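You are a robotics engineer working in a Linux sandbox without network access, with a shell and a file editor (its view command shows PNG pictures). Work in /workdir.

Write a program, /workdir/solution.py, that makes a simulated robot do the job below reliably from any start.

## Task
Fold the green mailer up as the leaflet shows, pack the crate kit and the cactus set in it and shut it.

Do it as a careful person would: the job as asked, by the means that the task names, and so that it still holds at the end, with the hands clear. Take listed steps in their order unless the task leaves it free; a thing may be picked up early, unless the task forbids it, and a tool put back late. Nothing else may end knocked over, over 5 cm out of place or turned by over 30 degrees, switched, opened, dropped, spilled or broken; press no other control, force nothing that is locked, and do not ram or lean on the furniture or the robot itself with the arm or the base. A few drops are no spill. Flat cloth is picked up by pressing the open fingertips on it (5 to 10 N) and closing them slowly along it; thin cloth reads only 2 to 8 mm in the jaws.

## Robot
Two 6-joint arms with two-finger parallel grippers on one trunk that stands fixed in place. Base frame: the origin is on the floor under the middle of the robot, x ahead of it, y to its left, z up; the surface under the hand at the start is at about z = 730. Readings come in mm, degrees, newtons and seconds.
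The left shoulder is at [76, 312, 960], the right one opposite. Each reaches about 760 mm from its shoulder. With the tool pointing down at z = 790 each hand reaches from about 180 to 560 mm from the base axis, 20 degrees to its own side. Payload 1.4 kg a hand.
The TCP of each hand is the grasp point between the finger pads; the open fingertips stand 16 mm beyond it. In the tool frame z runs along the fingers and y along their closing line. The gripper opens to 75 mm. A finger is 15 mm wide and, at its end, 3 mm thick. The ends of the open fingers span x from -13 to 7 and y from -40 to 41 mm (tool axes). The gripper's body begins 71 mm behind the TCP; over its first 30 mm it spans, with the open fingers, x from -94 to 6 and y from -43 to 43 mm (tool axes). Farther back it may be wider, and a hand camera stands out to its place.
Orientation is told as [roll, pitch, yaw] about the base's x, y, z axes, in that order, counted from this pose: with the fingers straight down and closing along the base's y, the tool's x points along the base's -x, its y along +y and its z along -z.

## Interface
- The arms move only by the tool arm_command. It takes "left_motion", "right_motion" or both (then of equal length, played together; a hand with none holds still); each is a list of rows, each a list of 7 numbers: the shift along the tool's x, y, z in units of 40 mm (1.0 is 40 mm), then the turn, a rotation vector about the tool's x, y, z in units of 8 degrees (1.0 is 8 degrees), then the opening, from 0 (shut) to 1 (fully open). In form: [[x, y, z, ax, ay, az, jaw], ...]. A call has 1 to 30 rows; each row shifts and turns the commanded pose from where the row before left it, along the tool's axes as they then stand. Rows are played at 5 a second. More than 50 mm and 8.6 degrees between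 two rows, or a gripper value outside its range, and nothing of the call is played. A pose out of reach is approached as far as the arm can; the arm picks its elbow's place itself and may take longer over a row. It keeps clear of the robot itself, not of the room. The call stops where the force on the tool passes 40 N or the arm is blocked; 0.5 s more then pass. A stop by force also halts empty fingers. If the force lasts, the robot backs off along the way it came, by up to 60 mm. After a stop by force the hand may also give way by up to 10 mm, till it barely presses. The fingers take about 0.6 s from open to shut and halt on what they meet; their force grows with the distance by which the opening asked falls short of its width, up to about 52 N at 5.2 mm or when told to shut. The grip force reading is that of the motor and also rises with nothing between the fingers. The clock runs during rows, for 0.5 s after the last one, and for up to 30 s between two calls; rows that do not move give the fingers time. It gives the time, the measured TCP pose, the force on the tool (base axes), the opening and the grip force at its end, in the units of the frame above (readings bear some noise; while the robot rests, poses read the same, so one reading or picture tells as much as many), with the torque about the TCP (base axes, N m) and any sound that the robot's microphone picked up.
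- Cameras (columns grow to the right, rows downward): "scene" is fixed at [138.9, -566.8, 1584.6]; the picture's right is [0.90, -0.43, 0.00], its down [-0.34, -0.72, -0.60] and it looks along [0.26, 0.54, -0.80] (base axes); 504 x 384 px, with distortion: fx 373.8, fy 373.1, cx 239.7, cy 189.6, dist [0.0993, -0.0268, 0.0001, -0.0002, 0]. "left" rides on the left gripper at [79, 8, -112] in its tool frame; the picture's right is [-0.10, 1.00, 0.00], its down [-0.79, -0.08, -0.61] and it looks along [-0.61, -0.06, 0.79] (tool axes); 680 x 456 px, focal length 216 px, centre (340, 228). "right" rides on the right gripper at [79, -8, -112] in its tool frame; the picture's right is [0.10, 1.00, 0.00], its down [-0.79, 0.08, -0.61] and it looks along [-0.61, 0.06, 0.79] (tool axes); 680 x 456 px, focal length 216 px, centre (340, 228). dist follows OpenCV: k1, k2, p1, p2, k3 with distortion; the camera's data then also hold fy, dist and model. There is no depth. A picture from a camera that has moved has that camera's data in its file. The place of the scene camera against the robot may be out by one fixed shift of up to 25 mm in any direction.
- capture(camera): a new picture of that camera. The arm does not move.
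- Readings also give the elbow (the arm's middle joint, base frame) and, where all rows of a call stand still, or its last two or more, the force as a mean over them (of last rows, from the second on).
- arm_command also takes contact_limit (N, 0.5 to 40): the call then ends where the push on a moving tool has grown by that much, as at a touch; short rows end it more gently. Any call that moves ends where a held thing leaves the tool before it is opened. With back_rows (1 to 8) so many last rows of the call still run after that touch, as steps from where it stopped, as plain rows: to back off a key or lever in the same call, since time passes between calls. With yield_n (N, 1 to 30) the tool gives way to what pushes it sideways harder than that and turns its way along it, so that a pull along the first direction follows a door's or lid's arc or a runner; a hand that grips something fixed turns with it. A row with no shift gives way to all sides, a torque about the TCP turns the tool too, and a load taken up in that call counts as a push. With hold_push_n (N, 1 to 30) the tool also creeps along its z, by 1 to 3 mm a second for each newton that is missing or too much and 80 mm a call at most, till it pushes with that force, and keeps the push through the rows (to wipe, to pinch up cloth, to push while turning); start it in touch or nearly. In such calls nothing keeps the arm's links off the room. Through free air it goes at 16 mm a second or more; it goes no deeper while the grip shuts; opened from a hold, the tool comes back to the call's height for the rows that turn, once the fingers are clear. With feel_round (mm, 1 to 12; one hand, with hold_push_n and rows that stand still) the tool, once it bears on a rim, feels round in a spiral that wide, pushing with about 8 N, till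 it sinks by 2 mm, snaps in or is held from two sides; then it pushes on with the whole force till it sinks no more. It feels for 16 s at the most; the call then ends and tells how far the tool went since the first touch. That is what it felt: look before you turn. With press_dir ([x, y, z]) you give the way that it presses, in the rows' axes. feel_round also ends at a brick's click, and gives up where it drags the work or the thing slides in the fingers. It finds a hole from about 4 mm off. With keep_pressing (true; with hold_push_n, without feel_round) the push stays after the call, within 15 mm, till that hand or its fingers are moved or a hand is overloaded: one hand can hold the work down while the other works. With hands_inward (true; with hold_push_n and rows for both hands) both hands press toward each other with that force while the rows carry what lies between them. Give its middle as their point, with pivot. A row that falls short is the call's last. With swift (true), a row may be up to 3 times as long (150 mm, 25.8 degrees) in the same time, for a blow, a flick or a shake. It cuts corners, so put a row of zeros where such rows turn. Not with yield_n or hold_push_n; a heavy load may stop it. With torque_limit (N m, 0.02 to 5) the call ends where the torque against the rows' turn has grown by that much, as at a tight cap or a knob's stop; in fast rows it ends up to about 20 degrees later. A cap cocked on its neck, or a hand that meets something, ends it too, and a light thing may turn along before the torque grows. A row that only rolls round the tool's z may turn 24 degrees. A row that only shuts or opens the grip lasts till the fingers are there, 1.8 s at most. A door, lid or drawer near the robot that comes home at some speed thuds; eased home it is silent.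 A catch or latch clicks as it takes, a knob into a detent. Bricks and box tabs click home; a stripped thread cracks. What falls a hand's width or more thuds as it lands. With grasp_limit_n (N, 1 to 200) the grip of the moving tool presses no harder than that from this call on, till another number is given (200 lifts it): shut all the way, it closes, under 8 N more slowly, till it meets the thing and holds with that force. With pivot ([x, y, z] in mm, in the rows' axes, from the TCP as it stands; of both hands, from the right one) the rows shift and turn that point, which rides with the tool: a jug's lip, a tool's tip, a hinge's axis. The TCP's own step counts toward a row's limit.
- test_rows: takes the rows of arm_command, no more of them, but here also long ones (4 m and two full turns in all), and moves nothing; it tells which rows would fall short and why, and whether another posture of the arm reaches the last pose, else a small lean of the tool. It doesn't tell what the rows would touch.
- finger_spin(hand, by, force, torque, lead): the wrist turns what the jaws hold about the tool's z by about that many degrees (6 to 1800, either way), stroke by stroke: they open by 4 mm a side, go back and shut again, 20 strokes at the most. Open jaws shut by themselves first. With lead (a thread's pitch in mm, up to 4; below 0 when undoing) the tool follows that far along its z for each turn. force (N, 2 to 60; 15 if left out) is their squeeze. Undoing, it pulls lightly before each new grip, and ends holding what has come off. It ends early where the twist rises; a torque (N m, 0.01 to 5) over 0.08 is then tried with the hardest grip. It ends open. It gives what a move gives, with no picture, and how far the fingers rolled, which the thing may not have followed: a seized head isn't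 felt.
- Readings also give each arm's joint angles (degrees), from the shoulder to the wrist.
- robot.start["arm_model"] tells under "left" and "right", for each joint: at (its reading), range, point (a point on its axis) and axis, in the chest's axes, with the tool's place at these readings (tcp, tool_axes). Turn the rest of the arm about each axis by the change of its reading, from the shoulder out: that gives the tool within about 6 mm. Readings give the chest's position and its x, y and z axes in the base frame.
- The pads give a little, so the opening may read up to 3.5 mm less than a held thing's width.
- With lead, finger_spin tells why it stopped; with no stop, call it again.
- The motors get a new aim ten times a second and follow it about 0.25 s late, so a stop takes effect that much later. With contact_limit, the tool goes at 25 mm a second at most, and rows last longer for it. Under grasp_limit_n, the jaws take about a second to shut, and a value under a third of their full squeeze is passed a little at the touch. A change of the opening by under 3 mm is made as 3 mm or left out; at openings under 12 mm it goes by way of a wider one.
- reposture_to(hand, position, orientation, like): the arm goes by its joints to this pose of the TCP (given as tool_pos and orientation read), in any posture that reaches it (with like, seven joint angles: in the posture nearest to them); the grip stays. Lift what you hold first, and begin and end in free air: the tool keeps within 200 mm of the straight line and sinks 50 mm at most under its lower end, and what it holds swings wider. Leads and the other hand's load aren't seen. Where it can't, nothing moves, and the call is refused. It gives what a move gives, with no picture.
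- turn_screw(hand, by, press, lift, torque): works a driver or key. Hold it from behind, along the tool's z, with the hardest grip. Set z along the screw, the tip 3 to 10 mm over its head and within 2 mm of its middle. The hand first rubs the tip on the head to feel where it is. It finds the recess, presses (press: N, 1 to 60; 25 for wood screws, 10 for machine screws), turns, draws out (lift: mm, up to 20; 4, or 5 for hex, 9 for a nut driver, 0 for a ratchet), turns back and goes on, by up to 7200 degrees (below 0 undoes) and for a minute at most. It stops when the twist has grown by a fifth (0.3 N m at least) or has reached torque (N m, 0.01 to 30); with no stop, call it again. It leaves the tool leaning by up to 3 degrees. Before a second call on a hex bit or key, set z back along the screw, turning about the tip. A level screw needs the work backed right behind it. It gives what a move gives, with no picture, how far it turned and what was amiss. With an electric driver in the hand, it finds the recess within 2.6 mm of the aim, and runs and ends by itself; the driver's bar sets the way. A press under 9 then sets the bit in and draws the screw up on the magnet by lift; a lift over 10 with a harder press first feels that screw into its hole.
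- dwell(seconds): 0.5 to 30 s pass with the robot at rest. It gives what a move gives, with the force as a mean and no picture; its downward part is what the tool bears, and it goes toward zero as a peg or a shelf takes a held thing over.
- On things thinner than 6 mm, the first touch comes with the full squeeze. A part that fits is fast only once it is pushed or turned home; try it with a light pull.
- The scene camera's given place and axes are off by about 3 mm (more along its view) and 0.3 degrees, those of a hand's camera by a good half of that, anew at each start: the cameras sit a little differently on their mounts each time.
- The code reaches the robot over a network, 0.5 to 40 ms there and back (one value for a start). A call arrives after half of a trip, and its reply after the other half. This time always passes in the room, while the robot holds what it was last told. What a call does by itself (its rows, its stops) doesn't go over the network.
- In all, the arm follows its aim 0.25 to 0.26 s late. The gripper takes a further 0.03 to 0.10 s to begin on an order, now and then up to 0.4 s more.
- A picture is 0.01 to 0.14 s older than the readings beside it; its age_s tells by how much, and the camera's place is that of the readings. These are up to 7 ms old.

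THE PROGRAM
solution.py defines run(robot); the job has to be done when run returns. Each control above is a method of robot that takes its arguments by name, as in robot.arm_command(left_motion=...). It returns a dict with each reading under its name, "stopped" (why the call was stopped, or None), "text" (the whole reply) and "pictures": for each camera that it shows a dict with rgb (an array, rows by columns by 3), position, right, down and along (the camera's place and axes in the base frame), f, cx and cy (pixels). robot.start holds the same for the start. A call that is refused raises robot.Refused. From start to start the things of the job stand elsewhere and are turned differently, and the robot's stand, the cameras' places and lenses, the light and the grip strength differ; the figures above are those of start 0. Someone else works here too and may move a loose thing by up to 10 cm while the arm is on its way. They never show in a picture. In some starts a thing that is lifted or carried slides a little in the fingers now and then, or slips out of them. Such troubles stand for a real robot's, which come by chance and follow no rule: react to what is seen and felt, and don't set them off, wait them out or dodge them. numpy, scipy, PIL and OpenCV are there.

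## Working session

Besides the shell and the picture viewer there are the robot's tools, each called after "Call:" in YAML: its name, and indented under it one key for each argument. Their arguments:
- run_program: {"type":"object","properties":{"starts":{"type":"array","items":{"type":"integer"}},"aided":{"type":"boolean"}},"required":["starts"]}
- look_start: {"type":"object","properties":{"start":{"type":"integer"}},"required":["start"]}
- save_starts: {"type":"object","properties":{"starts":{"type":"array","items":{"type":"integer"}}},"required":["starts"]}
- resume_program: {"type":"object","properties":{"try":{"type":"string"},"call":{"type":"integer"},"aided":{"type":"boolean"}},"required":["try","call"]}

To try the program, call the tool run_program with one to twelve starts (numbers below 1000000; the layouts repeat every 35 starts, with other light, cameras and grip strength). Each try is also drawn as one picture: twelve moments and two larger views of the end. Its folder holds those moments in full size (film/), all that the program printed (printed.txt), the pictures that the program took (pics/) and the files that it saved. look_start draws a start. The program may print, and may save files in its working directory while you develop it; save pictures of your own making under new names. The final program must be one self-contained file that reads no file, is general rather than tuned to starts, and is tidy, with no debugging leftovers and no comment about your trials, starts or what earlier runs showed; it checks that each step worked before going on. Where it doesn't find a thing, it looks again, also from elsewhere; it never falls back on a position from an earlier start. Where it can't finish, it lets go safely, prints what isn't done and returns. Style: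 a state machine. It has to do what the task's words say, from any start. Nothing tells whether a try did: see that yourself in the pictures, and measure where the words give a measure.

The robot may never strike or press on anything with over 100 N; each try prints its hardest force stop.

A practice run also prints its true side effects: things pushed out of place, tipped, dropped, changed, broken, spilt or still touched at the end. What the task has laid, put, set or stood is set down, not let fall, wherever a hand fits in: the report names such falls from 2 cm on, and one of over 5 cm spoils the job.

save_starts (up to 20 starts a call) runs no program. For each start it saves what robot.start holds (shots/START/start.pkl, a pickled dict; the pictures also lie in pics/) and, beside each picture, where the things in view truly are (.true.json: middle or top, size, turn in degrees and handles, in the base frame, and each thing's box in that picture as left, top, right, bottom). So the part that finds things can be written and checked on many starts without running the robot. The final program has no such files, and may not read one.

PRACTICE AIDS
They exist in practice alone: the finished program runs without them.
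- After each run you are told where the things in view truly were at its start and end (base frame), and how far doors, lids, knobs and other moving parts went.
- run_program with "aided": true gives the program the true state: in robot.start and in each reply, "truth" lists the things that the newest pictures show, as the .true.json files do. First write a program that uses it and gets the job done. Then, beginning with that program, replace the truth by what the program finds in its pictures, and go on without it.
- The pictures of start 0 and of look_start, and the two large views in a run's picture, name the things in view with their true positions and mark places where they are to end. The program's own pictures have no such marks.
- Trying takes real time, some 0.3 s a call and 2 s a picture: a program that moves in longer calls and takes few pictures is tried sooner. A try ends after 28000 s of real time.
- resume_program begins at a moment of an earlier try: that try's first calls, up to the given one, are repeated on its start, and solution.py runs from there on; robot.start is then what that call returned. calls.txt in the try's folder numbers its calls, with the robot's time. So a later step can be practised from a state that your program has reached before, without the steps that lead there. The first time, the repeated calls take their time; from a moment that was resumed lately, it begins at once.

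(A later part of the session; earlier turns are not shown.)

```bash
cd /workdir && cat src/b_view.py src/c_model.py src/c_pack.py
```

```text
# ---------------------------------------------------------------- pictures
class View:
    """A picture with its camera; a hand's camera is placed by the arm's calibration."""

    def __init__(self, name, picture, arms, mend=None):
        self.name = name
        self.rgb = np.asarray(picture["rgb"])
        self.f = vec(picture["f"], picture.get("fy", picture["f"]))
        self.centre = vec(picture["cx"], picture["cy"])
        self.dist = np.asarray(picture.get("dist", np.zeros(5)), float)
        u, _, vt = np.linalg.svd(np.column_stack([picture[k] for k in ("right", "down", "along")]))
        self.R, self.p = u @ vt, np.array(picture["position"], float)
        self.arm = arm = arms.get(name)
        if arm is not None:
            tcp, tool = arm.read_pose
            self.mount = tool.T @ self.R, tool.T @ (self.p - tcp)
            self.q, self.way = arm.q.copy(), arm.way.copy()
            self.torque = arm.weight_torque(self.q)
            self.R, self.p = self.placed(arm.cal)
        elif mend is not None:
            self.R, self.p = mend[0] @ self.R, self.p + mend[1]
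        self.nudge = np.zeros(6)
        self.free = self.unhidden(arms)
        f = self.rgb.astype(np.float32)
        self.green = cv2.GaussianBlur((f[..., 1] - f[..., 0]) / (f.sum(-1) + 20), (0, 0), 0.7)
        self.mix = f[..., 1] - 0.85 * f[..., 0]
        self.shade = cv2.GaussianBlur(np.log(f.sum(-1) + 30), (0, 0), 0.7)

    def placed(self, cal):
        tcp, tool = self.arm.fk(self.q + self.arm.slack(self.q, self.way, cal, self.torque))
        return tool @ rotv(np.radians(cal[9:12])) @ self.mount[0], tcp + tool @ (self.mount[1] + cal[6:9])

    def mend(self, nudge):
        """Shifts (mm) and turns (degrees) the camera by `nudge` from where it was placed."""
        step, self.nudge = nudge - self.nudge, nudge
        self.R, self.p = rotv(np.radians(step[3:])) @ self.R, self.p + step[:3]

    def unhidden(self, arms):
        """1 where the robot itself does not hide the scene."""
        mask = np.ones(self.rgb.shape[:2], np.uint8)
        for arm in arms.values():
            for hull in arm.hulls(whole=arm is not self.arm):
                hull = hull[(hull - self.p) @ self.R[:, 2] > 8]
                if len(hull) > 2:
                    uv = np.clip(self.project(hull), -3000, 3000).astype(np.int32)
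                    cv2.fillConvexPoly(mask, cv2.convexHull(uv), 0)
        return cv2.erode(mask, np.ones((7, 7), np.uint8), borderValue=0).astype(np.float32)

    def project(self, points, R=None, p=None):
        c = (points - (self.p if p is None else p)) @ (self.R if R is None else R)
        xy = c[..., :2] / np.maximum(c[..., 2:], 1.0)
        if self.dist.any():
            r2 = np.minimum((xy * xy).sum(-1, keepdims=True), 2.0)
            xy = xy * (1 + self.dist[0] * r2 + self.dist[1] * r2 * r2)
        return xy * self.f + self.centre

    def rays(self, uv):
        seen = xy = (uv - self.centre) / self.f
        for _ in range(4 * self.dist.any()):
            r2 = np.minimum((xy * xy).sum(-1, keepdims=True), 2.0)
            xy = seen / (1 + self.dist[0] * r2 + self.dist[1] * r2 * r2)
        return np.concatenate([xy, np.ones_like(xy[..., :1])], -1) @ self.R.T

    def on_plane(self, uv, z):
        rays = self.rays(uv)
        return self.p + rays * ((z - self.p[2]) / np.minimum(rays[..., 2:], -1e-3))

    def edges(self, uv, normal, reach):
        """Pixels along each normal to where the green ends, and whether it does."""
        s = np.arange(-reach - 3, reach + 3.01, 0.5)
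        line = uv[:, None] + s[None, :, None] * normal[:, None]
        g = sample(self.green, line)
        before, after = g[:, :-12], np.minimum.reduce([g[:, k:len(s) - 12 + k] for k in (8, 10, 12)])
        valid = (before > GREEN) & (after < 0.45 * before) & (sample(self.free, line)[:, 6:-6] > 0.99)
        score = valid * (g[:, 4:-8] - g[:, 8:-4]) * (1 - 0.4 * np.abs(s[6:-6]) / reach)
        k, rows = score.argmax(1), np.arange(len(uv))[:, None]
        window = sample(self.mix, line)[rows, k[:, None] + np.arange(13)]
        window[:, 6:] = np.minimum.accumulate(window[:, 6:], axis=1)
        share = (window - window[:, -1:]) / np.maximum(window[:, :1] - window[:, -1:], 1e-3)
        return s[k] + 0.5 * (np.clip(share, 0, 1).sum(1) - 0.5), score.max(1) > 0.02

    def contrast(self, uv, normal):
        """From 0 to 1: how plainly card stands out against card at these pixels, by its shade or its cut edge."""
        line = uv[:, None] + np.arange(-3, 3.1)[None, :, None] * normal[:, None]
        shade, green = sample(self.shade, line), sample(self.green, line)
        step = np.abs(shade[:, 3:] - shade[:, :-3])[:, 1:-1].max(1)
        dip = np.minimum(green[:, 0], green[:, -1]) - green[:, 2:-1].min(1)
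        return np.clip(np.maximum(step / 0.08, dip / 0.025) - 0.3, 0, 1)


GREEN = 0.05  # the least green index of the card


def sample(image, uv):
    flat = np.clip(uv, -9, 9999).astype(np.float32).reshape(-1, 2)
    rows = np.pad(flat, ((0, -len(flat) % 1000 or 1000), (0, 0))).reshape(-1, 1000, 2)
    return cv2.remap(image, rows, None, cv2.INTER_LINEAR).ravel()[:len(flat)].reshape(uv.shape[:-1])


# ---------------------------------------------------------------- the mailer
# Box axes: u along the long side, v toward the lid, w up; the origin lies under the middle of the base.
CARD = 3.0
HALF_U, HALF_V = 83.2, 48.6  # the base's creases
EAR_U, WING_U = 80.0, 72.0
TOP_U, INNER_U, END_U = 141.3, 148.1, 204.5
FRONT_V, LID_V, TUCK_V, TIP_V = 106.0, 106.7, 200.3, 252.4
SIGN = {"left": -1, "right": 1}
SURE, LIKELY = 0.68, 0.5  # shares of the outline that fit a picture
OTHER = {"left": "right", "right": "left"}


def mirrored(half, flip):
    return half + [(u * flip[0], v * flip[1]) for u, v in half[::-1]]


def cut_pattern():
    """Each panel's parent, the way it lies from its crease, the crease's distance, and its outline."""
    tuck = [(67.5, TUCK_V), (67.5, 232.4), (64.8, 242.4), (57.5, 249.7), (47.5, TIP_V)]
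    ear = [(EAR_U, 51.5), (120.5, 51.5), (124.8, 55.5), (124.8, 88), (99.5, 103), (EAR_U, 104)]
    wing = [(WING_U, 108.7), (82, 111), (92, 116.4), (100, 122.7), (109.5, 133), (121.2, 149), (121.2, 176.7),
            (WING_U, 194)]
    panels = {
        "base": (None, (0, 0), 0, mirrored([(HALF_U, -HALF_V), (HALF_U, HALF_V)], (-1, 1))),
        "front": ("base", (0, -1), HALF_V, mirrored([(EAR_U, -HALF_V), (EAR_U, -FRONT_V)], (-1, 1))),
        "back": ("base", (0, 1), HALF_V, mirrored([(EAR_U, HALF_V), (EAR_U, LID_V)], (-1, 1))),
        "lid": ("back", (0, 1), LID_V, mirrored([(WING_U, LID_V), (WING_U, TUCK_V)], (-1, 1))),
        "tuck": ("lid", (0, 1), TUCK_V, mirrored(tuck, (-1, 1))),
    }
    for side, s in SIGN.items():
        for name, parent, crease, outline in (
                ("front ear", "front", EAR_U, [(u, -v) for u, v in ear]),
                ("back ear", "back", EAR_U, ear),
                ("wing", "lid", WING_U, wing),
                ("outer", "base", HALF_U, mirrored([(HALF_U, 49.8), (TOP_U, 49.8)], (1, -1))),
                ("top", side + " outer", TOP_U, mirrored([(TOP_U, 45.9), (INNER_U, 45.5)], (1, -1))),
                ("inner", side + " top", INNER_U, mirrored([(INNER_U, 45.5), (END_U, 42.6)], (1, -1)))):
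            panels[side + " " + name] = (parent, (s, 0), crease, [(s * u, v) for u, v in outline])
    return panels


class Panel:
    """One flat piece of the blank, in the axes of the unfolded blank."""

    def __init__(self, name, parent, way, crease, outline):
        self.name, self.parent = name, parent
        self.way = vec(*way, 0)
        self.hinge, self.axis = self.way * crease + EZ * CARD / 2, np.cross(self.way, EZ)
        self.corners = np.array(outline, float)
        self.sides = np.roll(self.corners, -1, 0) - self.corners
        self.normals = np.array([unit([d[1], -d[0]]) for d in self.sides])
        self.normals *= np.sign(self.normals[0] @ (self.corners[0] - self.corners.mean(0)))
        self.offsets = (self.normals * self.corners).sum(1)

    def holds(self, uv):
        return (uv @ self.normals.T < self.offsets).all(-1)

    def rim(self, panels):
        """Points along the outline, their outward normals, and whether the card is cut there."""
        rows = []
        for a, d, n in zip(self.corners, self.sides, self.normals):
            count = max(1, int(np.linalg.norm(d) / 4))
            rows += [[*(a + d * (k + 0.5) / count), 0, *n, 0] for k in range(count)]
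        points, normals = np.array(rows)[:, :3], np.array(rows)[:, 3:]
        cut = ~np.any([p.holds((points + 0.8 * normals)[:, :2]) for p in panels], axis=0)
        plain = ~cut | (np.abs(points[:, :2]).min(1) > 12)  # all but the thumb notch and the tabs
        return points[plain], normals[plain], cut[plain]


PANELS = {name: Panel(name, *data) for name, data in cut_pattern().items()}
RIMS = {name: panel.rim(PANELS.values()) for name, panel in PANELS.items()}


def lineage(name):
    return [name] + lineage(PANELS[name].parent) if PANELS[name].parent else []


class Mailer:
    """Where the mailer lies and how far each crease is folded."""

    def __init__(self, place, angles=None):
        self.place = np.array(place, float)
        self.angle = dict(angles or {name: 0.0 for name in PANELS})

    @property
    def R(self):
        return turn(EZ, self.place[2])

    def at(self, *uvw):
        return vec(*self.place[:2], TABLE_Z) + self.R @ vec(*uvw)

    def toward(self, *uvw):
        return self.R @ vec(*uvw)

    def local(self, point):
        return (point - self.at(0, 0, 0)) @ self.R

    def covers(self, point, margin):
        """Whether a panel that still lies flat comes within `margin` of a point."""
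        ring = [self.local(point + margin * vec(cos(t), sin(t), 0))[:2] for t in range(0, 360, 20)]
        return any(panel.holds(np.array(ring)).any() for name, panel in PANELS.items()
                   if all(self.angle[k] < 45 for k in lineage(name)))

    def frames(self):
        out = {"base": (self.R, self.at(0, 0, 0))}
        for name, panel in PANELS.items():
            if panel.parent:
                R, p = out[panel.parent]
                fold = turn(panel.axis, self.angle[name])
                out[name] = R @ fold, p + R @ (panel.hinge - fold @ panel.hinge)
        return out

    def depth(self, frames, origin, rays, levels):
        """How far along each ray the first panel is met."""
        nearest = np.full(len(rays), np.inf)
        for name, (R, p) in frames.items():
            o, d = (origin - p) @ R, rays @ R
            for w in levels:
                t = (w - o[2]) / (d[:, 2] + 1e-12)
                met = (t > 0) & (t < nearest) & PANELS[name].holds(o[:2] + t[:, None] * d[:, :2])
                nearest[met] = t[met]
        return nearest

    def outline(self, view, names=PANELS):
        """The rim points that this picture shows: panel, point, pixel, normal, and whether green should end there."""
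        frames, parts = self.frames(), []
        for name in names:
            (R, p), (points, normals, cut) = frames[name], RIMS[name]
            face = CARD if (view.p - p) @ R[:, 2] > CARD / 2 else 0.0
            near, far = ((points + EZ * w) @ R.T + p for w in (face, CARD - face))
            facing = np.abs((view.p - near) @ R[:, 2]) > 0.12 * np.linalg.norm(view.p - near, axis=1)
            parts.append((np.full(len(cut), list(PANELS).index(name)), near, far, normals @ R.T,
                          np.cross(normals, EZ) @ R.T, cut, facing))
        owner, near, far, out, along, cut, facing = (np.concatenate(x) for x in zip(*parts))
        uv = view.project(near)
        n = (view.project(near + along) - uv)[:, ::-1] * (1, -1)
        n /= np.linalg.norm(n, axis=1)[:, None] + 1e-9
        n *= np.sign(((view.project(near + out) - uv) * n).sum(1))[:, None]
        band = ((view.project(far) - uv) * n).sum(1)
        thick = ~cut & (band > 0)  # a fold's back is green as well
        near[thick], uv[thick] = far[thick], view.project(far[thick])
        z = (near - view.p) @ view.R[:, 2]
        ok = facing & (z > 20) & (sample(view.free, uv) > 0.99)
        owner, near, uv, n, band, cut, z = (x[ok] for x in (owner, near, uv, n, band, cut, z))
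        ok = self.depth(frames, view.p, view.rays(uv), [CARD / 2]) > z - 4
        inside, close, beyond = (np.isfinite(self.depth(frames, view.p, view.rays(uv + k * n), [0.0, CARD]))
                                 for k in (-3.5, 2.0, 4.5))
        ends = (cut & (band > 1.6)) | ~(close | beyond)
        ok &= inside & (ends | cut)
        return owner[ok], near[ok], uv[ok], n[ok], ends[ok]

    def matches(self, view, reach, names=PANELS):
        """Rim points with their panel, the pixels from there to the green's edge, and the way to it."""
        *rim, ends = self.outline(view, names)
        owner, points, uv, n = (x[ends] for x in rim)
        off, found = view.edges(uv, n, reach)
        return owner, points, np.where(found, off, np.inf), n

    def fit(self, views, loose=(), shift=10.0, names=PANELS, reaches=(12, 8, 5, 3, 2)):
        """Moves the place, the `loose` creases and, slightly, the cameras until the outline lies on the
        pictures' edges; gives the share of the outline that fits."""
        loose, own = list(loose), 3 + len(loose)
        spread = np.r_[shift, shift, shift / 3, [12.0] * len(loose), np.tile([1.2] * 3 + [0.5] * 3, len(views))]
        first = np.r_[self.place, [self.angle[k] for k in loose], np.zeros(6 * len(views))]
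        moves = np.array([[k in lineage(name) for k in loose] for name in PANELS], bool)
        x = np.r_[first[:own], np.ravel([view.nudge for view in views])]
        for reach in reaches:
            frames, rows, errors = self.frames(), [], []
            for number, view in enumerate(views):
                owner, points, off, n = self.matches(view, reach, names)
                pulls = [EX, EY, np.cross(EZ, points - self.at(0, 0, 0)) * np.radians(1)]
                for i, k in enumerate(loose):
                    (R, p), panel = frames[k], PANELS[k]
                    pulls.append(np.cross(R @ panel.axis, points - R @ panel.hinge - p)
                                 * np.radians(1) * moves[owner, i, None])
                pulls += [-EX, -EY, -EZ] + [np.cross(a, view.p - points) * np.radians(1) for a in (EX, EY, EZ)]
                uv, jac = view.project(points), np.zeros((len(n), len(x)))
                jac[:, np.r_[:own, own + 6 * number + np.arange(6)]] = np.column_stack(
                    [((view.project(points + d) - uv) * n).sum(1) for d in pulls])
                rows.append(jac)
                errors.append(off)
            off = np.concatenate(errors)
            jac, err, step = np.vstack(rows)[np.isfinite(off)], off[np.isfinite(off)], np.zeros(len(x))
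            for _ in range(6):
                weight = 0.2 / (1 + ((err - jac @ step) / max(0.7, reach / 4)) ** 2)
                normal = jac.T @ (jac * weight[:, None]) + np.diag(spread ** -2.0)
                step = np.linalg.solve(normal, jac.T @ (err * weight) + (first - x) / spread ** 2)
            x = x + step
            self.place = x[:3].copy()
            self.angle.update(zip(loose, x[3:]))
            for view, nudge in zip(views, x[own:].reshape(-1, 6)):
                view.mend(nudge)
        return (np.abs(err - jac @ step) < 1.5).sum() / max(len(off), 40)

    def support(self, view, names):
        """How many rim points of these panels lie on an edge in the picture, less those that do not."""
        _, _, uv, n, ends = self.outline(view, names)
        off, found = view.edges(uv[ends], n[ends], 4)
        return (1.75 * found * np.exp(-off ** 2 / 8) - 0.75).sum() + (1.5 * view.contrast(uv[~ends], n[~ends]) - 0.6).sum()

    def scan(self, views, name, low, high):
        """Tries one crease's angles; keeps the best and gives how many rim points speak for it."""
        names = [k for k in PANELS if name in lineage(k)]
        angles, scores = np.arange(low, high + 0.1, 2.0 if len(names) > 2 else 3.0), []
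        for angle in angles:
            self.angle[name] = angle
            scores.append(sum(self.support(view, names) for view in views))
        self.angle[name] = angles[np.argmax(scores)]
        return max(scores)

    def track(self, views, ranges, shift):
        """Finds the place and the creases that lie somewhere in their ranges; gives the share that fits."""
        steady = [k for k in PANELS if not set(lineage(k)) & set(ranges)]
        for names in (steady, PANELS):
            self.fit(views, (), shift, names)
            for name, span in ranges.items():
                self.scan(views, name, *span)
        return self.fit(views, ranges, shift, reaches=(4, 3, 2))

    def cover(self, views, places):
        """For each place: how well the mailer's shape covers green and leaves the rest free."""
        own = Mailer((0, 0, 0), self.angle).frames()
        grid = np.mgrid[-208:209:13, -104:254:13].reshape(2, -1).T + 0.1
        body = np.vstack([np.pad(grid[PANELS[name].holds(grid)], ((0, 0), (0, 1))) @ R.T + p + R[:, 2] * CARD / 2
                          for name, (R, p) in own.items()])
        c, s = np.cos(np.radians(places[:, 2:])), np.sin(np.radians(places[:, 2:]))
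        points = np.stack([places[:, :1] + c * body[:, 0] - s * body[:, 1],
                           places[:, 1:2] + s * body[:, 0] + c * body[:, 1], 0 * c + body[:, 2]], -1)
        return sum(sample(np.clip((view.green - GREEN) * 40, -1, 1) * view.free, view.project(points)).mean(1)
                   for view in views)

    def search(self, views, span, spin):
        """Looks for the mailer within `span` mm and `spin` degrees of its last place."""
        step = max(span / 12, 4.0)
        while step > 2:
            ks, turns = np.arange(-span, span + 1, step), np.arange(-spin, spin + 0.1, step / 2)
            places = self.place + np.stack(np.meshgrid(ks, ks, turns), -1).reshape(-1, 3)
            scores = np.concatenate([self.cover(views, part) for part in np.array_split(places, len(places) // 2000 + 1)])
            self.place = places[scores.argmax()]
            span, spin, step = step * 1.5, step * 0.75, step / 2.5
        return scores.max()

    def locate(self, views, ranges, shift, enough):
        """Tracks the mailer, searching ever wider while the outline does not fit; gives the share that fits."""
        guesses = [{name: angle} for name in list(ranges)[:1] for angle in np.linspace(*ranges[name], 6)] or [{}]
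        best = (-1.0, None)
        for span, guess in [(0, {})] + [(span, guess) for span in (40, 110) for guess in guesses]:
            trial = Mailer(self.place, {**self.angle, **guess})
            for view in views:
                view.mend(np.zeros(6))
            if span:
                trial.search(views, span, span / 4)
            share = trial.track(views, ranges, 10 if span else shift)
            if share > best[0] + 0.02:
                best = share, trial
            if share > enough:
                break
        if best[0] > LIKELY:
            self.place, self.angle = best[1].place, best[1].angle
        return best[0]


# ---------------------------------------------------------------- the two things to pack
TALL = 17.0
WHITE, WOOD, TAN, GREY = (205, 200, 190), (100, 72, 52), (175, 150, 95), (150, 145, 138)
ORANGE, PINK = (160, 78, 34), (170, 52, 105)


def tones(rgb):
    """Lightness and two colour balances, which shade and exposure only shift."""
    r, g, b = np.moveaxis(np.log(np.asarray(rgb, np.float32) + 12), -1, 0)
    return np.stack([g, 1.5 * (r - g), 2.0 * (b - g)], -1)


class Pack:
    """A flat carton, known by its label: patches (half width, from, to, colour) on white."""

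    def __init__(self, name, side, length, width, patches):
        self.name, self.side, self.half, self.patches = name, side, vec(length, width) / 2, patches
        self.place, self.level = None, TABLE_Z

    def at(self, x=0.0, y=0.0, z=0.0):
        return vec(*self.place[:2], self.level + z) + turn(EZ, self.place[2]) @ vec(x, y, 0)

    def label(self, xy, slant, level):
        """The tones seen at points of the top's plane along rays of this slant, and which points count."""
        top, *sides = ((np.abs(xy + k * TALL * slant) < self.half).all(-1) for k in (0, 0.3, 0.6, 0.95))
        side = np.any(sides, axis=0)
        rgb = np.where(top[..., None], WHITE, np.where(side[..., None], 0.6 * vec(*self.patches[0][3]), WOOD))
        for half, low, high, colour in self.patches:
            rgb[(np.abs(xy[..., 0]) < half) & (xy[..., 1] > low) & (xy[..., 1] < high)] = colour
        near = (np.abs(xy) < self.half + 7).all(-1)
        return tones(rgb), near if level == TABLE_Z else near & (top | side)

    def likeness(self, view, image, place, level):
        """How well the label, laid at this place, agrees with a picture's tones."""
        xy = np.mgrid[-49:49.1:1.5, -33:33.1:1.5].reshape(2, -1).T
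        middle, R = vec(*place[:2], level + TALL), turn(EZ, place[2])
        ray = (middle - view.p) @ R
        drawn, near = self.label(xy, ray[:2] / -ray[2], level)
        uv = view.project(middle + np.pad(xy[near], ((0, 0), (0, 1))) @ R.T)
        weight = sample(view.free, uv)[:, None] + 1e-6
        a, b = (x - (x * weight).sum(0) / weight.sum() for x in (drawn[near], np.stack([sample(c, uv) for c in image], -1)))
        return (a * b * weight).sum() / np.sqrt((a * a * weight).sum() * (b * b * weight).sum() + 1e-9) * min(1.0, weight.mean() / 0.6)

    def pallor(self, view, lightness, place):
        """The share of the label's surroundings that is as light as the label; on the table there is none."""
        xy = np.mgrid[-70:70.1:3, -54:54.1:3].reshape(2, -1).T
        beyond = (np.abs(xy) - self.half).max(1)
        seen = sample(lightness, view.project(vec(*place[:2], TABLE_Z + TALL) + np.pad(xy, ((0, 0), (0, 1))) @ turn(EZ, place[2]).T))
        return (seen[(beyond > 6) & (beyond < 22)] > np.percentile(seen[beyond < -2], 85) - 0.3).mean()

    def candidates(self, view, image, centre, span, level):
        """The places within `span` of the centre that look most like the label."""
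        ks = np.arange(-span - 57, span + 58, 3.0)
        grid = np.stack(np.meshgrid(centre[0] + ks, centre[1] + ks, [level + TALL], indexing="ij"), -1)[:, :, 0]
        uv = view.project(grid)
        flat = np.stack([cv2.GaussianBlur(sample(c, uv), (0, 0), 0.7) for c in image], -1)
        best, yaws = np.zeros(flat.shape[:2]), np.zeros(flat.shape[:2])
        for yaw in range(0, 360, 10):
            drawn, near = self.label(np.moveaxis(np.mgrid[-57:58:3, -57:58:3], 0, -1) @ turn(EZ, yaw)[:2, :2], np.zeros(2), level)
            near = near.astype(np.float32)
            drawn = (drawn - drawn[near > 0].mean(0)) * near[..., None]
            spread = cv2.filter2D((flat ** 2).sum(-1), -1, near) - (cv2.filter2D(flat, -1, near) ** 2).sum(-1) / near.sum()
            score = sum(cv2.filter2D(flat[..., c], -1, drawn[..., c]) for c in range(3))
            score /= np.sqrt((drawn ** 2).sum() * (np.maximum(spread, 0) + 0.03 * near.sum()))
            yaws[score > best] = yaw
            best = np.maximum(best, score)
        best *= (sample(view.free, uv) > 0.5) * np.pad(np.ones((len(ks) - 38,) * 2), 19)
        peaks = np.argwhere((best == cv2.dilate(best, np.ones((11, 11)))) & (best > 0.3))
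        return [vec(*grid[i, j, :2], yaws[i, j]) for i, j in sorted(peaks, key=lambda p: -best[tuple(p)])[:4]]

    def find(self, view, centre, span, level=TABLE_Z):
        """Looks for the label near a place; keeps and tells whether it is found."""
        image = [cv2.GaussianBlur(np.ascontiguousarray(c), (0, 0), 0.6) for c in np.moveaxis(tones(view.rgb), -1, 0)]

        def refine(first):
            return minimize(lambda place: -self.likeness(view, image, place, level), first, method="Nelder-Mead",
                            options={"initial_simplex": first + 4 * np.eye(4, 3, -1), "xatol": 0.2, "fatol": 0.002})

        fits = [refine(first) for first in self.candidates(view, image, centre, span, level)]
        # a coloured side face can pass for the label's strip, so each fit is also tried half a turn round
        fits += [refine(fit.x + turn(EZ, fit.x[2]) @ vec(0, -9, 180)) for fit in fits if -fit.fun > 0.5]
        scores = [-fit.fun - 0.5 * (level == TABLE_Z and self.pallor(view, image[0], fit.x)) for fit in fits]
        self.scores = sorted(scores)[::-1]
        if not fits or max(scores) < (0.7 if level == TABLE_Z else 0.62):
            return False
        self.place, self.level = fits[np.argmax(scores)].x, level
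        return True


PACK_ROLL = 20.0


def packs():
    return (Pack("crate kit", "left", 84, 52, [(42, 15.6, 26, ORANGE), (17, -4, 14, TAN), (20, -15, -7, (180, 135, 105)), (20, -23, -17, GREY)]),
            Pack("cactus set", "right", 56, 46, [(28, 13.8, 23, PINK), (18, -5, 9, (165, 160, 130)), (20, -14, -6, (185, 125, 145)),
                                        (19, -20, -15, GREY)]))
```

```bash
cd /workdir && cat src/d_cal.py src/e_hand.py src/f_job.py src/g_1.py
```

```text
# ---------------------------------------------------------------- calibration on the flat blank
def lock_on(view, box, shift=50.0, tilt=10.0):
    """Moves the view's camera until the outline fits; gives the matched points in the box's axes."""
    first_R, first_p = view.R, view.p
    x, spread = np.zeros(6), np.repeat([shift, np.radians(tilt)], 3)
    for reach in (20, 12, 6, 3, 2):
        _, points, off, n = box.matches(view, reach)
        found = np.isfinite(off)
        points, n = points[found], n[found]
        target = view.project(points) + off[found, None] * n
        if len(points) < 30:
            return None

        def misfit(y):
            err = ((view.project(points, rotv(y[3:]) @ first_R, first_p + y[:3]) - target) * n).sum(1)
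            return np.r_[err, y / spread]

        fit = least_squares(misfit, x, loss="cauchy", f_scale=max(0.5, reach / 5), x_scale=spread, max_nfev=12)
        x = fit.x
        view.R, view.p = rotv(x[3:]) @ first_R, first_p + x[:3]
    good = np.abs(fit.fun[:-6]) < 1.0
    if good.sum() < max(40, 0.5 * len(off)):
        return None
    return box.local(points[good]), target[good], n[good]


def calibrate(arms, shots, touches, place):
    """Fits both arms and the blank's place to pictures and touches; drops pictures that disagree and gives the place."""
    part = {"left": slice(0, 24), "right": slice(24, 48)}

    def misfit(x):
        out = [(x[:48] - np.tile(CAL_MEAN, 2)) / np.tile(CAL_SPREAD, 2)]
        box = Mailer(x[48:])
        for side, q, way, height in touches:
            tcp, tool = arms[side].fk(q + arms[side].slack(q, way, x[part[side]]))
            out.append([(tcp[2] + TIP * tool[2, 2] - height) / 0.4])
        for view, (points, target, n) in shots:
            uv = view.project(points @ box.R.T + box.at(0, 0, 0), *view.placed(x[part[view.name]]))
            out.append(((uv - target) * n).sum(1) * 4 / np.sqrt(len(n)))
        return np.concatenate(out)

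    while shots:
        fit = least_squares(misfit, np.r_[arms["left"].cal, arms["right"].cal, place],
                            x_scale=np.r_[np.tile(CAL_SPREAD, 2), np.ones(3)], max_nfev=8)
        ends = np.cumsum([48 + len(touches)] + [len(n) for _, (_, _, n) in shots])
        pixels = [np.linalg.norm(errors) / 4 for errors in np.split(fit.fun, ends)[1:-1]]
        note("calibrated", np.round(pixels, 1).tolist(), fit.x[48:])
        if max(pixels) < 1.5:
            for side in HANDS:
                arms[side].cal = fit.x[part[side]]
            return fit.x[48:]
        del shots[int(np.argmax(pixels))]
    return place


# ---------------------------------------------------------------- a hand at work on the mailer
OPEN = 75.0
NO_PUSH = (0, 0, 0)


def lean(pitch=0.0, roll=0.0, spin=0.0):
    """Tool axes in a hand's own box axes: the body leans to the front by pitch and outward by roll;
    spin takes the camera from the front to the outside."""
    return turn(EY, roll) @ turn(EX, pitch) @ turn(EZ, spin) @ tool_frame(-EZ, -EY)


def heel(R):
    """How far a fingertip's lowest corner lies under its middle."""
    return 6.0 * abs(R[2, 0]) + 3.0 * abs(R[2, 1])


def bear(R, force):
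    """A push on the table that leans a little the way the fingers point, which the wrist bears more stiffly."""
    return force * vec(0.4 * R[0, 2], 0.4 * R[1, 2], -1)


class Hand:
    """Moves one arm in the mailer's axes, with u counted toward the arm's own side."""

    def __init__(self, rig, side, box):
        self.rig, self.side, self.box = rig, side, box
        self.arm = rig.arm[side]
        self.flip = vec(SIGN[side], 1, 1)
        self.R, self.gap = lean(), OPEN
        self.rest = vec(270, self.arm.sign * 380, 900)

    def to(self, spot=None, R=None, gap=None, push=None, finger=0, shut=False, **how):
        """A waypoint for the fingertips' middle, or for the outer (1) or inner (-1) finger's pad."""
        self.R = self.R if R is None else R
        self.gap = self.gap if gap is None else gap
        way = Way(jaw=0.0 if shut else None if gap is None else min(1.0, gap / OPEN), **how)
        if spot is not None:
            way.tip = self.box.at(*(self.flip * (spot + self.R[:, 1] * finger * self.gap / 2)))
            way.R = self.box.R @ (self.flip[:, None] * self.R * vec(1, self.flip[0], 1))
        if push is not None:
            way.push = np.r_[self.box.toward(*(self.flip * push)), -self.flip[0] * finger * self.gap / 2]
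        return way

    def on(self, name, u, v, off=0.0, angles=()):
        """A point `off` mm outside a panel's outer face, and the way into that face; u, v as on the flat blank."""
        R, p = Mailer((0, 0, 0), {**self.box.angle, **dict(angles)}).frames()[name]
        return self.flip * (R @ (self.flip * (u, v, -off)) + p - TABLE_Z * EZ), self.flip * R[:, 2]

    def go(self, *ways, **options):
        self.rig.go(self.side, *ways, **options)

    def where(self, finger=0):
        tip, R = self.arm.pose()
        return self.flip * self.box.local(tip - R[:, 1] * self.flip[0] * finger * self.arm.gap / 2)

    def axes(self):
        """The tool's true axes, in the hand's own box axes."""
        return self.flip[:, None] * (self.box.R.T @ self.arm.pose()[1]) * vec(1, self.flip[0], 1)

    def trace(self, ways, step=2):
        """Follows waypoints under load, leaning harder where the tool stays behind."""
        arm = self.arm
        for k in range(0, len(ways), step):
            self.go(*ways[k:k + step])
            most = np.degrees(vec(3.0, 3.0, 3.0, 1.2, 1.0, 0.4) / GAIN)
            arm.trim = np.clip(arm.trim + 0.6 * (arm.q_aim - arm.q), -most, most)

    def follow(self, ways, within=5.0, tries=3):
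        """Goes from waypoint to waypoint under load, each till it is reached; tells how far off the last one it is."""
        for way in ways:
            for _ in range(tries):
                self.trace([way])
                off = np.linalg.norm(self.arm.pose()[0] - way.tip)
                if off < within:
                    break
        return off

    def ease(self):
        """Stops pushing."""
        self.arm.trim = np.zeros(6)
        self.go(self.to(push=NO_PUSH, rows=2))

    def rise(self, height):
        """Stops pushing and goes straight up to this height, if it is lower."""
        self.arm.trim = np.zeros(6)
        tip = self.arm.aim()[0]
        top = vec(*tip[:2], max(tip[2], TABLE_Z + height))
        return [Way(push=NO_PUSH, rows=2 if self.arm.push.any() else 1), Way(top, speed=15)]

    def back(self, distance):
        """A waypoint straight back along the fingers from where the hand is aimed."""
        tip, R = self.arm.aim()
        return Way(tip - distance * R[:, 2], speed=15)

    def travel(self, spot, R, gap, height, finger=0):
        """Waypoints up to a height, across, and to a place in free air."""
        over = self.to(vec(spot[0], spot[1], max(height, spot[2])), R, gap, finger=finger)
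        over.joints = np.linalg.norm(over.tip - self.arm.aim()[0]) > 150
        return self.rise(height) + [over, self.to(spot, finger=finger, speed=15)]

    def press(self, u, v, R, gap, force, height=40):
        """Presses the card on the table."""
        w = CARD + heel(R)
        self.go(*self.travel(vec(u, v, w + 12), R, gap, height), self.to(vec(u, v, w), speed=5),
                self.to(push=bear(R, force), rows=3))

    def parked(self):
        return np.linalg.norm(self.arm.aim()[0] - self.rest) < 30

    def park(self, height=120):
        if not self.parked():
            self.go(*self.rise(height), Way(self.rest, DOWN, joints=True), free=True, grasp_limit_n=200)
            self.rig.anchor(self.side)

    def peel(self, crease, way, length, R, top, press):
        """Raises a flat flap: one finger stands by its crease, the other pinches its edge, and the hand rolls."""
        way, inset = vec(*way, 0), 9.0
        axis, span = np.cross(way, EZ), length + inset
        foot = 1 if R[:, 1] @ way > 0 else -1
        pivot = vec(*crease, CARD + heel(R)) - inset * way
        level = turn(axis, -1 - np.degrees(CARD / span)) @ R
        push = bear(R, press) - 2 * way
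        self.go(*self.travel(pivot + 6 * EZ, level, span + 6, 40, foot), free=True)
        self.rig.settle(self.side)
        self.go(self.to(pivot, finger=foot, speed=4), self.to(push=bear(R, press), finger=0.6 * foot, rows=3))
        self.go(self.to(pivot, gap=span, finger=foot, shut=True), self.to(push=push, finger=0.6 * foot, rows=6),
                grasp_limit_n=0.5 * press)
        rep("pinch %.1f" % self.rig.reply[self.side + "_grasp_force"], self, finger=foot)
        ways = []
        for angle in (1.5, 3, 4.5, 6, 9, *np.linspace(14, top, 5)):
            chord = vec(inset + length * cos(angle), length * sin(angle))
            rolled = turn(axis, np.degrees(np.arctan2(*chord[::-1]))) @ level
            ways.append(self.to(pivot + EZ * 2 * sin(angle), rolled, np.hypot(*chord), push, foot, shut=True, speed=10))
        self.go(*ways)
        rep("rolled", self, finger=foot)
        if self.arm.gap > span - 16:
            self.rig.wait(4)
        self.go(self.to(push=bear(R, press), finger=foot, gap=min(OPEN, span + 8)), self.to(rows=3), self.to(push=NO_PUSH, rows=3),
                self.to(pivot + 45 * EZ, turn(axis, 0.5 * top) @ R, finger=foot, speed=15))
        self.go(self.to(), grasp_limit_n=200)


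# ---------------------------------------------------------------- the job
# Calibration views: shift from the blank's middle (ahead, to the own side, up), then roll, pitch and spin.
VIEWS = [(0, 110, 110, 0, -20, -60), (-20, 40, 60, 15, -20, -20), (0, -30, 70, -20, -25, 20),
         (20, 20, 110, 0, -5, 60), (70, 60, 60, 25, -25, 50), (-50, 130, 50, -25, 0, 0), (40, 120, 130, 20, -35, -40)]
MIDDLE = (0, 60, 0)
WEIGHT, GYRATION = vec(0, 50, 0), 120.0  # where the flat blank's weight lies, and how widely it is spread
PUSHES = [(182, -51, 0, 1), (-182, 51, 0, -1), (75, 218, -1, 0), (-132, -72, 1, 0)]  # edges that turn it left, and the way to push
# Views in search of a pack: the hand's place (ahead, to its own side), pitch and opening, and the middle of what it searches.
SEARCHES = [(450, 230, -18, 1, (530, 170)), (560, 190, -35, 1, (640, 120)), (330, 230, -5, 0, (410, 170)), (520, 300, -25, 0, (600, 220))]
DEEP, SIDELONG = (28, 22), (42, 50)  # grips on the front wall: the fingertips' height, and the hand's lean
# A state of the job: what it does, the creases that it moves, the test that it worked, and how often it may be tried.
State = namedtuple("State", "name action ranges worked tries", defaults=(None, None, 4))


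class Job:
    def __init__(self, robot):
        self.rig = Rig(robot)
        self.mishaps = (Trouble, robot.Refused)
        self.box = Mailer((420, 0, 0))
        self.packs, self.views = packs(), []
        self.edge = None  # the table surely reaches this near
        self.flat_place = self.home = None  # where both hands reach all of the flat blank, and of the standing mailer
        self.locked, self.packed = set(), []
        self.heard = 0  # clicks before the side now worked on was raised
        self.holder = None  # the hand that last held the mailer steady
        self.set_down = None  # while something is held aloft: the hand, and the waypoints that put it down
        self.left, self.right = (Hand(self.rig, side, self.box) for side in HANDS)

    def pair(self, side):
        """The hand on that side, and the other one."""
        return (self.left, self.right) if side == "left" else (self.right, self.left)

    def find(self):
        homes = {hand.side: [Way(hand.rest, DOWN, jaw=0, joints=True)] for hand in (self.left, self.right)}
        self.rig.move(**homes, free=True)
        self.rig.scene_mend = None
        view = self.rig.look("scene")
        self.box.search([view], 250, 180)
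        share, first = self.box.fit([view]), Mailer(self.box.place)
        if share < LIKELY:
            self.look_around()
        self.calibrate()
        after = Mailer(first.place)
        still = after.fit([View("scene", self.rig.picture("scene"), self.rig.arm)])
        note("stayed", first.place, after.place, share, still)
        if share > LIKELY and (still < 0.7 * share or np.abs((after.place - first.place) * (1, 1, 3)).max() > 10):
            raise Trouble("the blank moved while it was measured")
        self.edge = self.box.place[0] - 120
        self.flat_place = vec(np.clip(self.edge + 65, 365, 405), 0, -90)
        self.home = vec(np.clip(self.edge + 45, 402, 415), 0, -90)

    def look_around(self):
        """Searches the whole table for the mailer with the hands' cameras."""
        for hand in (self.left, self.right):
            hand.go(*hand.rise(170), Way(vec(400, 170 * hand.arm.sign, 930), from_rpy(0, -10, 0), joints=True), free=True)
            view, seen = self.rig.look(hand.side), Mailer((420, 0, 0), self.box.angle)
            hand.park()
            seen.search([view], 250, 180)
            if seen.fit([view]) > LIKELY:
                self.box.place = seen.place
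                return
        raise Trouble("the mailer is not in sight")

    def calibrate(self):
        shots, touches = [], []
        for arm in self.rig.arm.values():
            arm.cal = CAL_MEAN.copy()
        for hand in (self.left, self.right):
            arm, s = hand.arm, hand.arm.sign
            for dx, dy, dz, roll, pitch, spin in VIEWS:
                tip = np.maximum(self.box.at(0, 0, dz), (350, -999, 0)) + vec(dx, s * dy, 0)
                R = arm.reaching(tip, pitch, turn(EX, s * roll) @ turn(EZ, s * spin))
                if R is None:
                    continue
                hand.go(Way(tip, R, joints=True), free=True)
                view, seen = self.rig.look(hand.side), Mailer(self.box.place)
                seen.search([view], 60, 12)
                matches = lock_on(view, seen)
                if matches:
                    shots.append((view, matches))
            self.box.place = calibrate(self.rig.arm, shots, touches, self.box.place)
            if sum(view.arm is arm for view, _ in shots) < 4:
                raise Trouble("the %s camera's views of the blank do not agree" % hand.side)
            for ahead, aside, spin in ((0, 40, -25), (-10, 110, 30)):
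                spot = self.card_near(np.maximum(self.box.at(0, 0, 0), (350, -999, 0)) + vec(ahead, s * aside, 0))
                R = arm.reaching(spot + 30 * EZ, 0, turn(EZ, s * spin))
                if R is None:
                    continue
                hand.go(Way(spot + 30 * EZ, R, joints=True), Way(spot - 10 * EZ, speed=8))
                touches.append((hand.side, arm.q.copy(), arm.way.copy(), TABLE_Z + CARD + heel(R) - 0.25 * arm.force[2]))
                hand.go(Way(spot + 30 * EZ))
            hand.park(60)
        self.box.place = calibrate(self.rig.arm, shots, touches, self.box.place)
        view = self.rig.look("scene")
        R, p = view.R, view.p
        seen = Mailer(self.box.place)
        seen.search([view], 60, 6)
        seen.fit([view])
        view.p = p + self.box.at(0, 0, 0) - seen.at(0, 0, 0)
        if lock_on(view, self.box, shift=15, tilt=1.5):
            self.rig.scene_mend = view.R @ R.T, view.p - p

    def card_near(self, point):
        """The nearest place that is well inside the flat blank."""
        u, v, _ = self.box.local(point)
        spots = [self.box.at(np.clip(u, -180, 180), np.clip(v, -25, 25), 0),
                 self.box.at(np.clip(u, -55, 55), np.clip(v, -80, 220), 0)]
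        return min(spots, key=lambda p: np.linalg.norm(p - point))

    def observe(self, cameras, ranges=(), shift=10.0):
        """Takes pictures and finds the mailer's place and the creases named in `ranges`."""
        self.views = views = [self.rig.look(name) for name in cameras]
        note("before", views=views, job=self, quiet=True)
        share = self.box.locate(views, dict(ranges), shift, SURE if len(views) > 1 else LIKELY + 0.05)
        note("seen", "".join(c[0] for c in cameras), share, job=self, ranges=ranges)
        return share

    def stroke(self, paths, costs, gap, press):
        """Slides the fingertips along the path on the table that suits best; gives the hand and the path's number."""
        choices = []
        for number, (path, cost) in enumerate(zip(paths, costs)):
            x, y, _ = np.transpose(path)
            cost += max(0.0, self.edge + 15 - x.min()) + 0.05 * max(0.0, np.abs(y).max() - 200) + 0.02 * abs(x[0] - 330)
            for hand in (self.left, self.right):
                for yaw in range(-90, 91, 45):
                    for pitch in (-30, -20, -10, 0, 10):
                        R = from_rpy(0, pitch, yaw)
                        room = min(15, *(hand.arm.reach(p, R) for p in (path[0] + 40 * EZ, path[0], path[-1] + 40 * EZ)))
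                        ease = room - 50 * (room < 4) - 0.1 * abs(pitch) - 0.03 * abs(yaw) + 0.01 * hand.arm.sign * y[0]
                        choices.append((ease - cost, len(choices), hand, R, number))
        _, _, hand, R, number = max(choices)
        path = [p + EZ * heel(R) for p in paths[number]]
        self.pair(hand.side)[1].park()
        push = np.r_[unit(path[-1] - path[0])[:2] * 0.35 * press, -press]
        hand.go(*hand.rise(40), Way(path[0] + 40 * EZ, R, jaw=gap / OPEN, joints=True), Way(path[0], speed=10),
                Way(push=(0, 0, -press), rows=3), *[Way(p, push=push, speed=8) for p in path[1:]], Way(rows=1))
        note("stroke", hand.side, number, to_rpy(R), path[0], path[-1], hand.arm.pose()[0])
        here = np.r_[hand.arm.pose()[0][:2], path[-1][2]]
        hand.go(Way(here, push=(0, 0, -0.7 * press), rows=2), Way(push=NO_PUSH, rows=2), Way(here + 30 * EZ, speed=15))
        return hand, number

    def drag(self, shift):
        """Drags the blank under two fingertips, which slip a little."""
        shift = np.r_[shift, 0] * min(1.1, 90 / np.linalg.norm(shift))
        first = self.box.at(0, 10, CARD) - shift / 4
        hand, _ = self.stroke([[first, first + shift]], [0.0], 70, 12)
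        self.box.place = self.box.place + shift * 0.75
        return hand

    def swing(self, spin, middle, doubts):
        """Turns the blank by pushing one of its edges, best one that takes its middle toward the place wanted."""
        box, paths, ends, s = self.box, [], [], np.sign(spin)
        for u, v, *way in PUSHES:
            spot, way = vec(s * u, v, 0), vec(s * way[0], way[1], 0)
            centre = box.at(*(WEIGHT + GYRATION ** 2 / np.cross(spot - WEIGHT, way)[2] * np.cross(EZ, way)))
            paths.append([centre + turn(EZ, t) @ (box.at(*spot) - centre) for t in np.linspace(-3 * s, spin + 2.5 * s, 5)])
            ends.append(Mailer(np.r_[(centre + turn(EZ, spin) @ (box.at(0, 0, 0) - centre))[:2], box.place[2] + spin]))
        hand, number = self.stroke(paths, doubts + [0.15 * np.linalg.norm(end.at(*MIDDLE) - middle) for end in ends], 0, 4)
        box.place = ends[number].place
        return hand, number

    def overlook(self, hand):
        """Finds the flat blank from above."""
        x, y, _ = self.box.at(*MIDDLE)
        tip = vec(np.clip(x - 70, 340, 420), np.clip(y, -60, 60) + 60 * hand.arm.sign, TABLE_Z + 110)
        hand.go(Way(tip, hand.arm.reaching(tip, -10), joints=True), free=True)
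        self.views = [self.rig.look(hand.side)]
        self.box.search(self.views, 48, 16)
        share = self.box.fit(self.views)
        note("moved", share, views=self.views, job=self)
        if share < SURE:
            raise Trouble("the blank is not where it was slid to")

    def bring(self, goal, slack=1):
        """Slides the flat blank to a place, turning it about its middle."""
        middle, doubts = Mailer(goal).at(*MIDDLE), np.zeros(len(PUSHES))
        for _ in range(30):
            spin = wrap(goal[2] - self.box.place[2])
            shift = (middle - self.box.at(*MIDDLE))[:2]
            if np.linalg.norm(shift) > (40 if abs(spin) > 3 * slack else 12 * slack):
                self.overlook(self.drag(shift))
            elif abs(spin) > 3 * slack:
                hand, number = self.swing(np.clip(spin, -24, 24), middle, doubts)
                self.overlook(hand)
                doubts[number] += 8 * (abs(wrap(goal[2] - spin - self.box.place[2])) < 0.3 * min(abs(spin), 24))
            else:
                return
        raise Trouble("the blank does not slide into place")

    def fold_front(self):
        if self.box.angle["front"] < 20:
            self.bring(self.flat_place, 2)
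        if self.box.angle["front"] < 11:
            self.peel_front()
        self.flip_front()

    def peel_front(self):
        actor, R = self.right, lean(0, 25, 90)
        self.left.park()
        actor.go(*actor.travel(vec(60, -80, 50), R, OPEN, 60), free=True)
        self.observe(["right"])
        actor.peel((58, -HALF_V), (0, -1), FRONT_V - HALF_V, R, 48, 23)
        self.box.angle["front"] = 14
        self.observe(["right"], {"front": (0, 40)})
        if self.box.angle["front"] < 9:
            raise Trouble("the front wall does not lift")

    def flip_front(self):
        actor, holder, box = self.right, self.left, self.box
        R = lean(8, 28, 90)
        holder.press(60, 24, lean(3), OPEN, 24, 75)

        def contact(angle):
            out, over = vec(0, -cos(angle), sin(angle)), vec(0, sin(angle), cos(angle))
            hinge = vec(60, -HALF_V, CARD / 2)
            if angle < 80:
                spot = hinge + 57.5 * out - 15 * EZ + vec(0, 2, 0)
                spot[2] = max(spot[2], heel(R) + 0.5)
            else:
                spot = hinge + 43 * out - 1.5 * over - EZ * heel(R) * cos(angle)
            return spot, 3.6 * over - out * np.interp(angle, (30, 60), (5, 0))

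        first = box.angle["front"]
        spot, push = contact(first)
        actor.go(*actor.travel(spot + vec(0, -7, 0), R, OPEN, 45 + 0.5 * first, -1), actor.to(spot, finger=-1, speed=4),
                 actor.to(push=vec(0, 5, 0), finger=-1, rows=2))
        rep("at edge", actor, holder, finger=-1)
        angles = [t for t in (25, 35, 45, 55, 65, 80, 95, 110, 125, 136, 146) if t > first]
        actor.go(*[actor.to(spot, R, push=push, finger=-1, speed=8) for spot, push in map(contact, angles)])
        aim = angles[-1]
        for _ in range(5):  # as far as the ears let it go without bending back
            _, v, w = actor.where(-1)
            aim += np.clip(2 * (138.5 - np.degrees(np.arctan2(w - CARD / 2, -v - HALF_V))), -4, min(8, 166 - aim))
            actor.go(actor.to(contact(aim)[0], finger=-1, rows=3))
        note("aim", aim)
        self.rig.wait(13)
        rep("held", actor, holder, finger=-1)
        box.angle["front"] = 85
        actor.go(*[actor.to(contact(t)[0], push=NO_PUSH, finger=-1, speed=12) for t in (140, 120, 100, 80)],
                 actor.to(vec(60, -75, 60), finger=-1))
        holder.park()
        actor.park()
```

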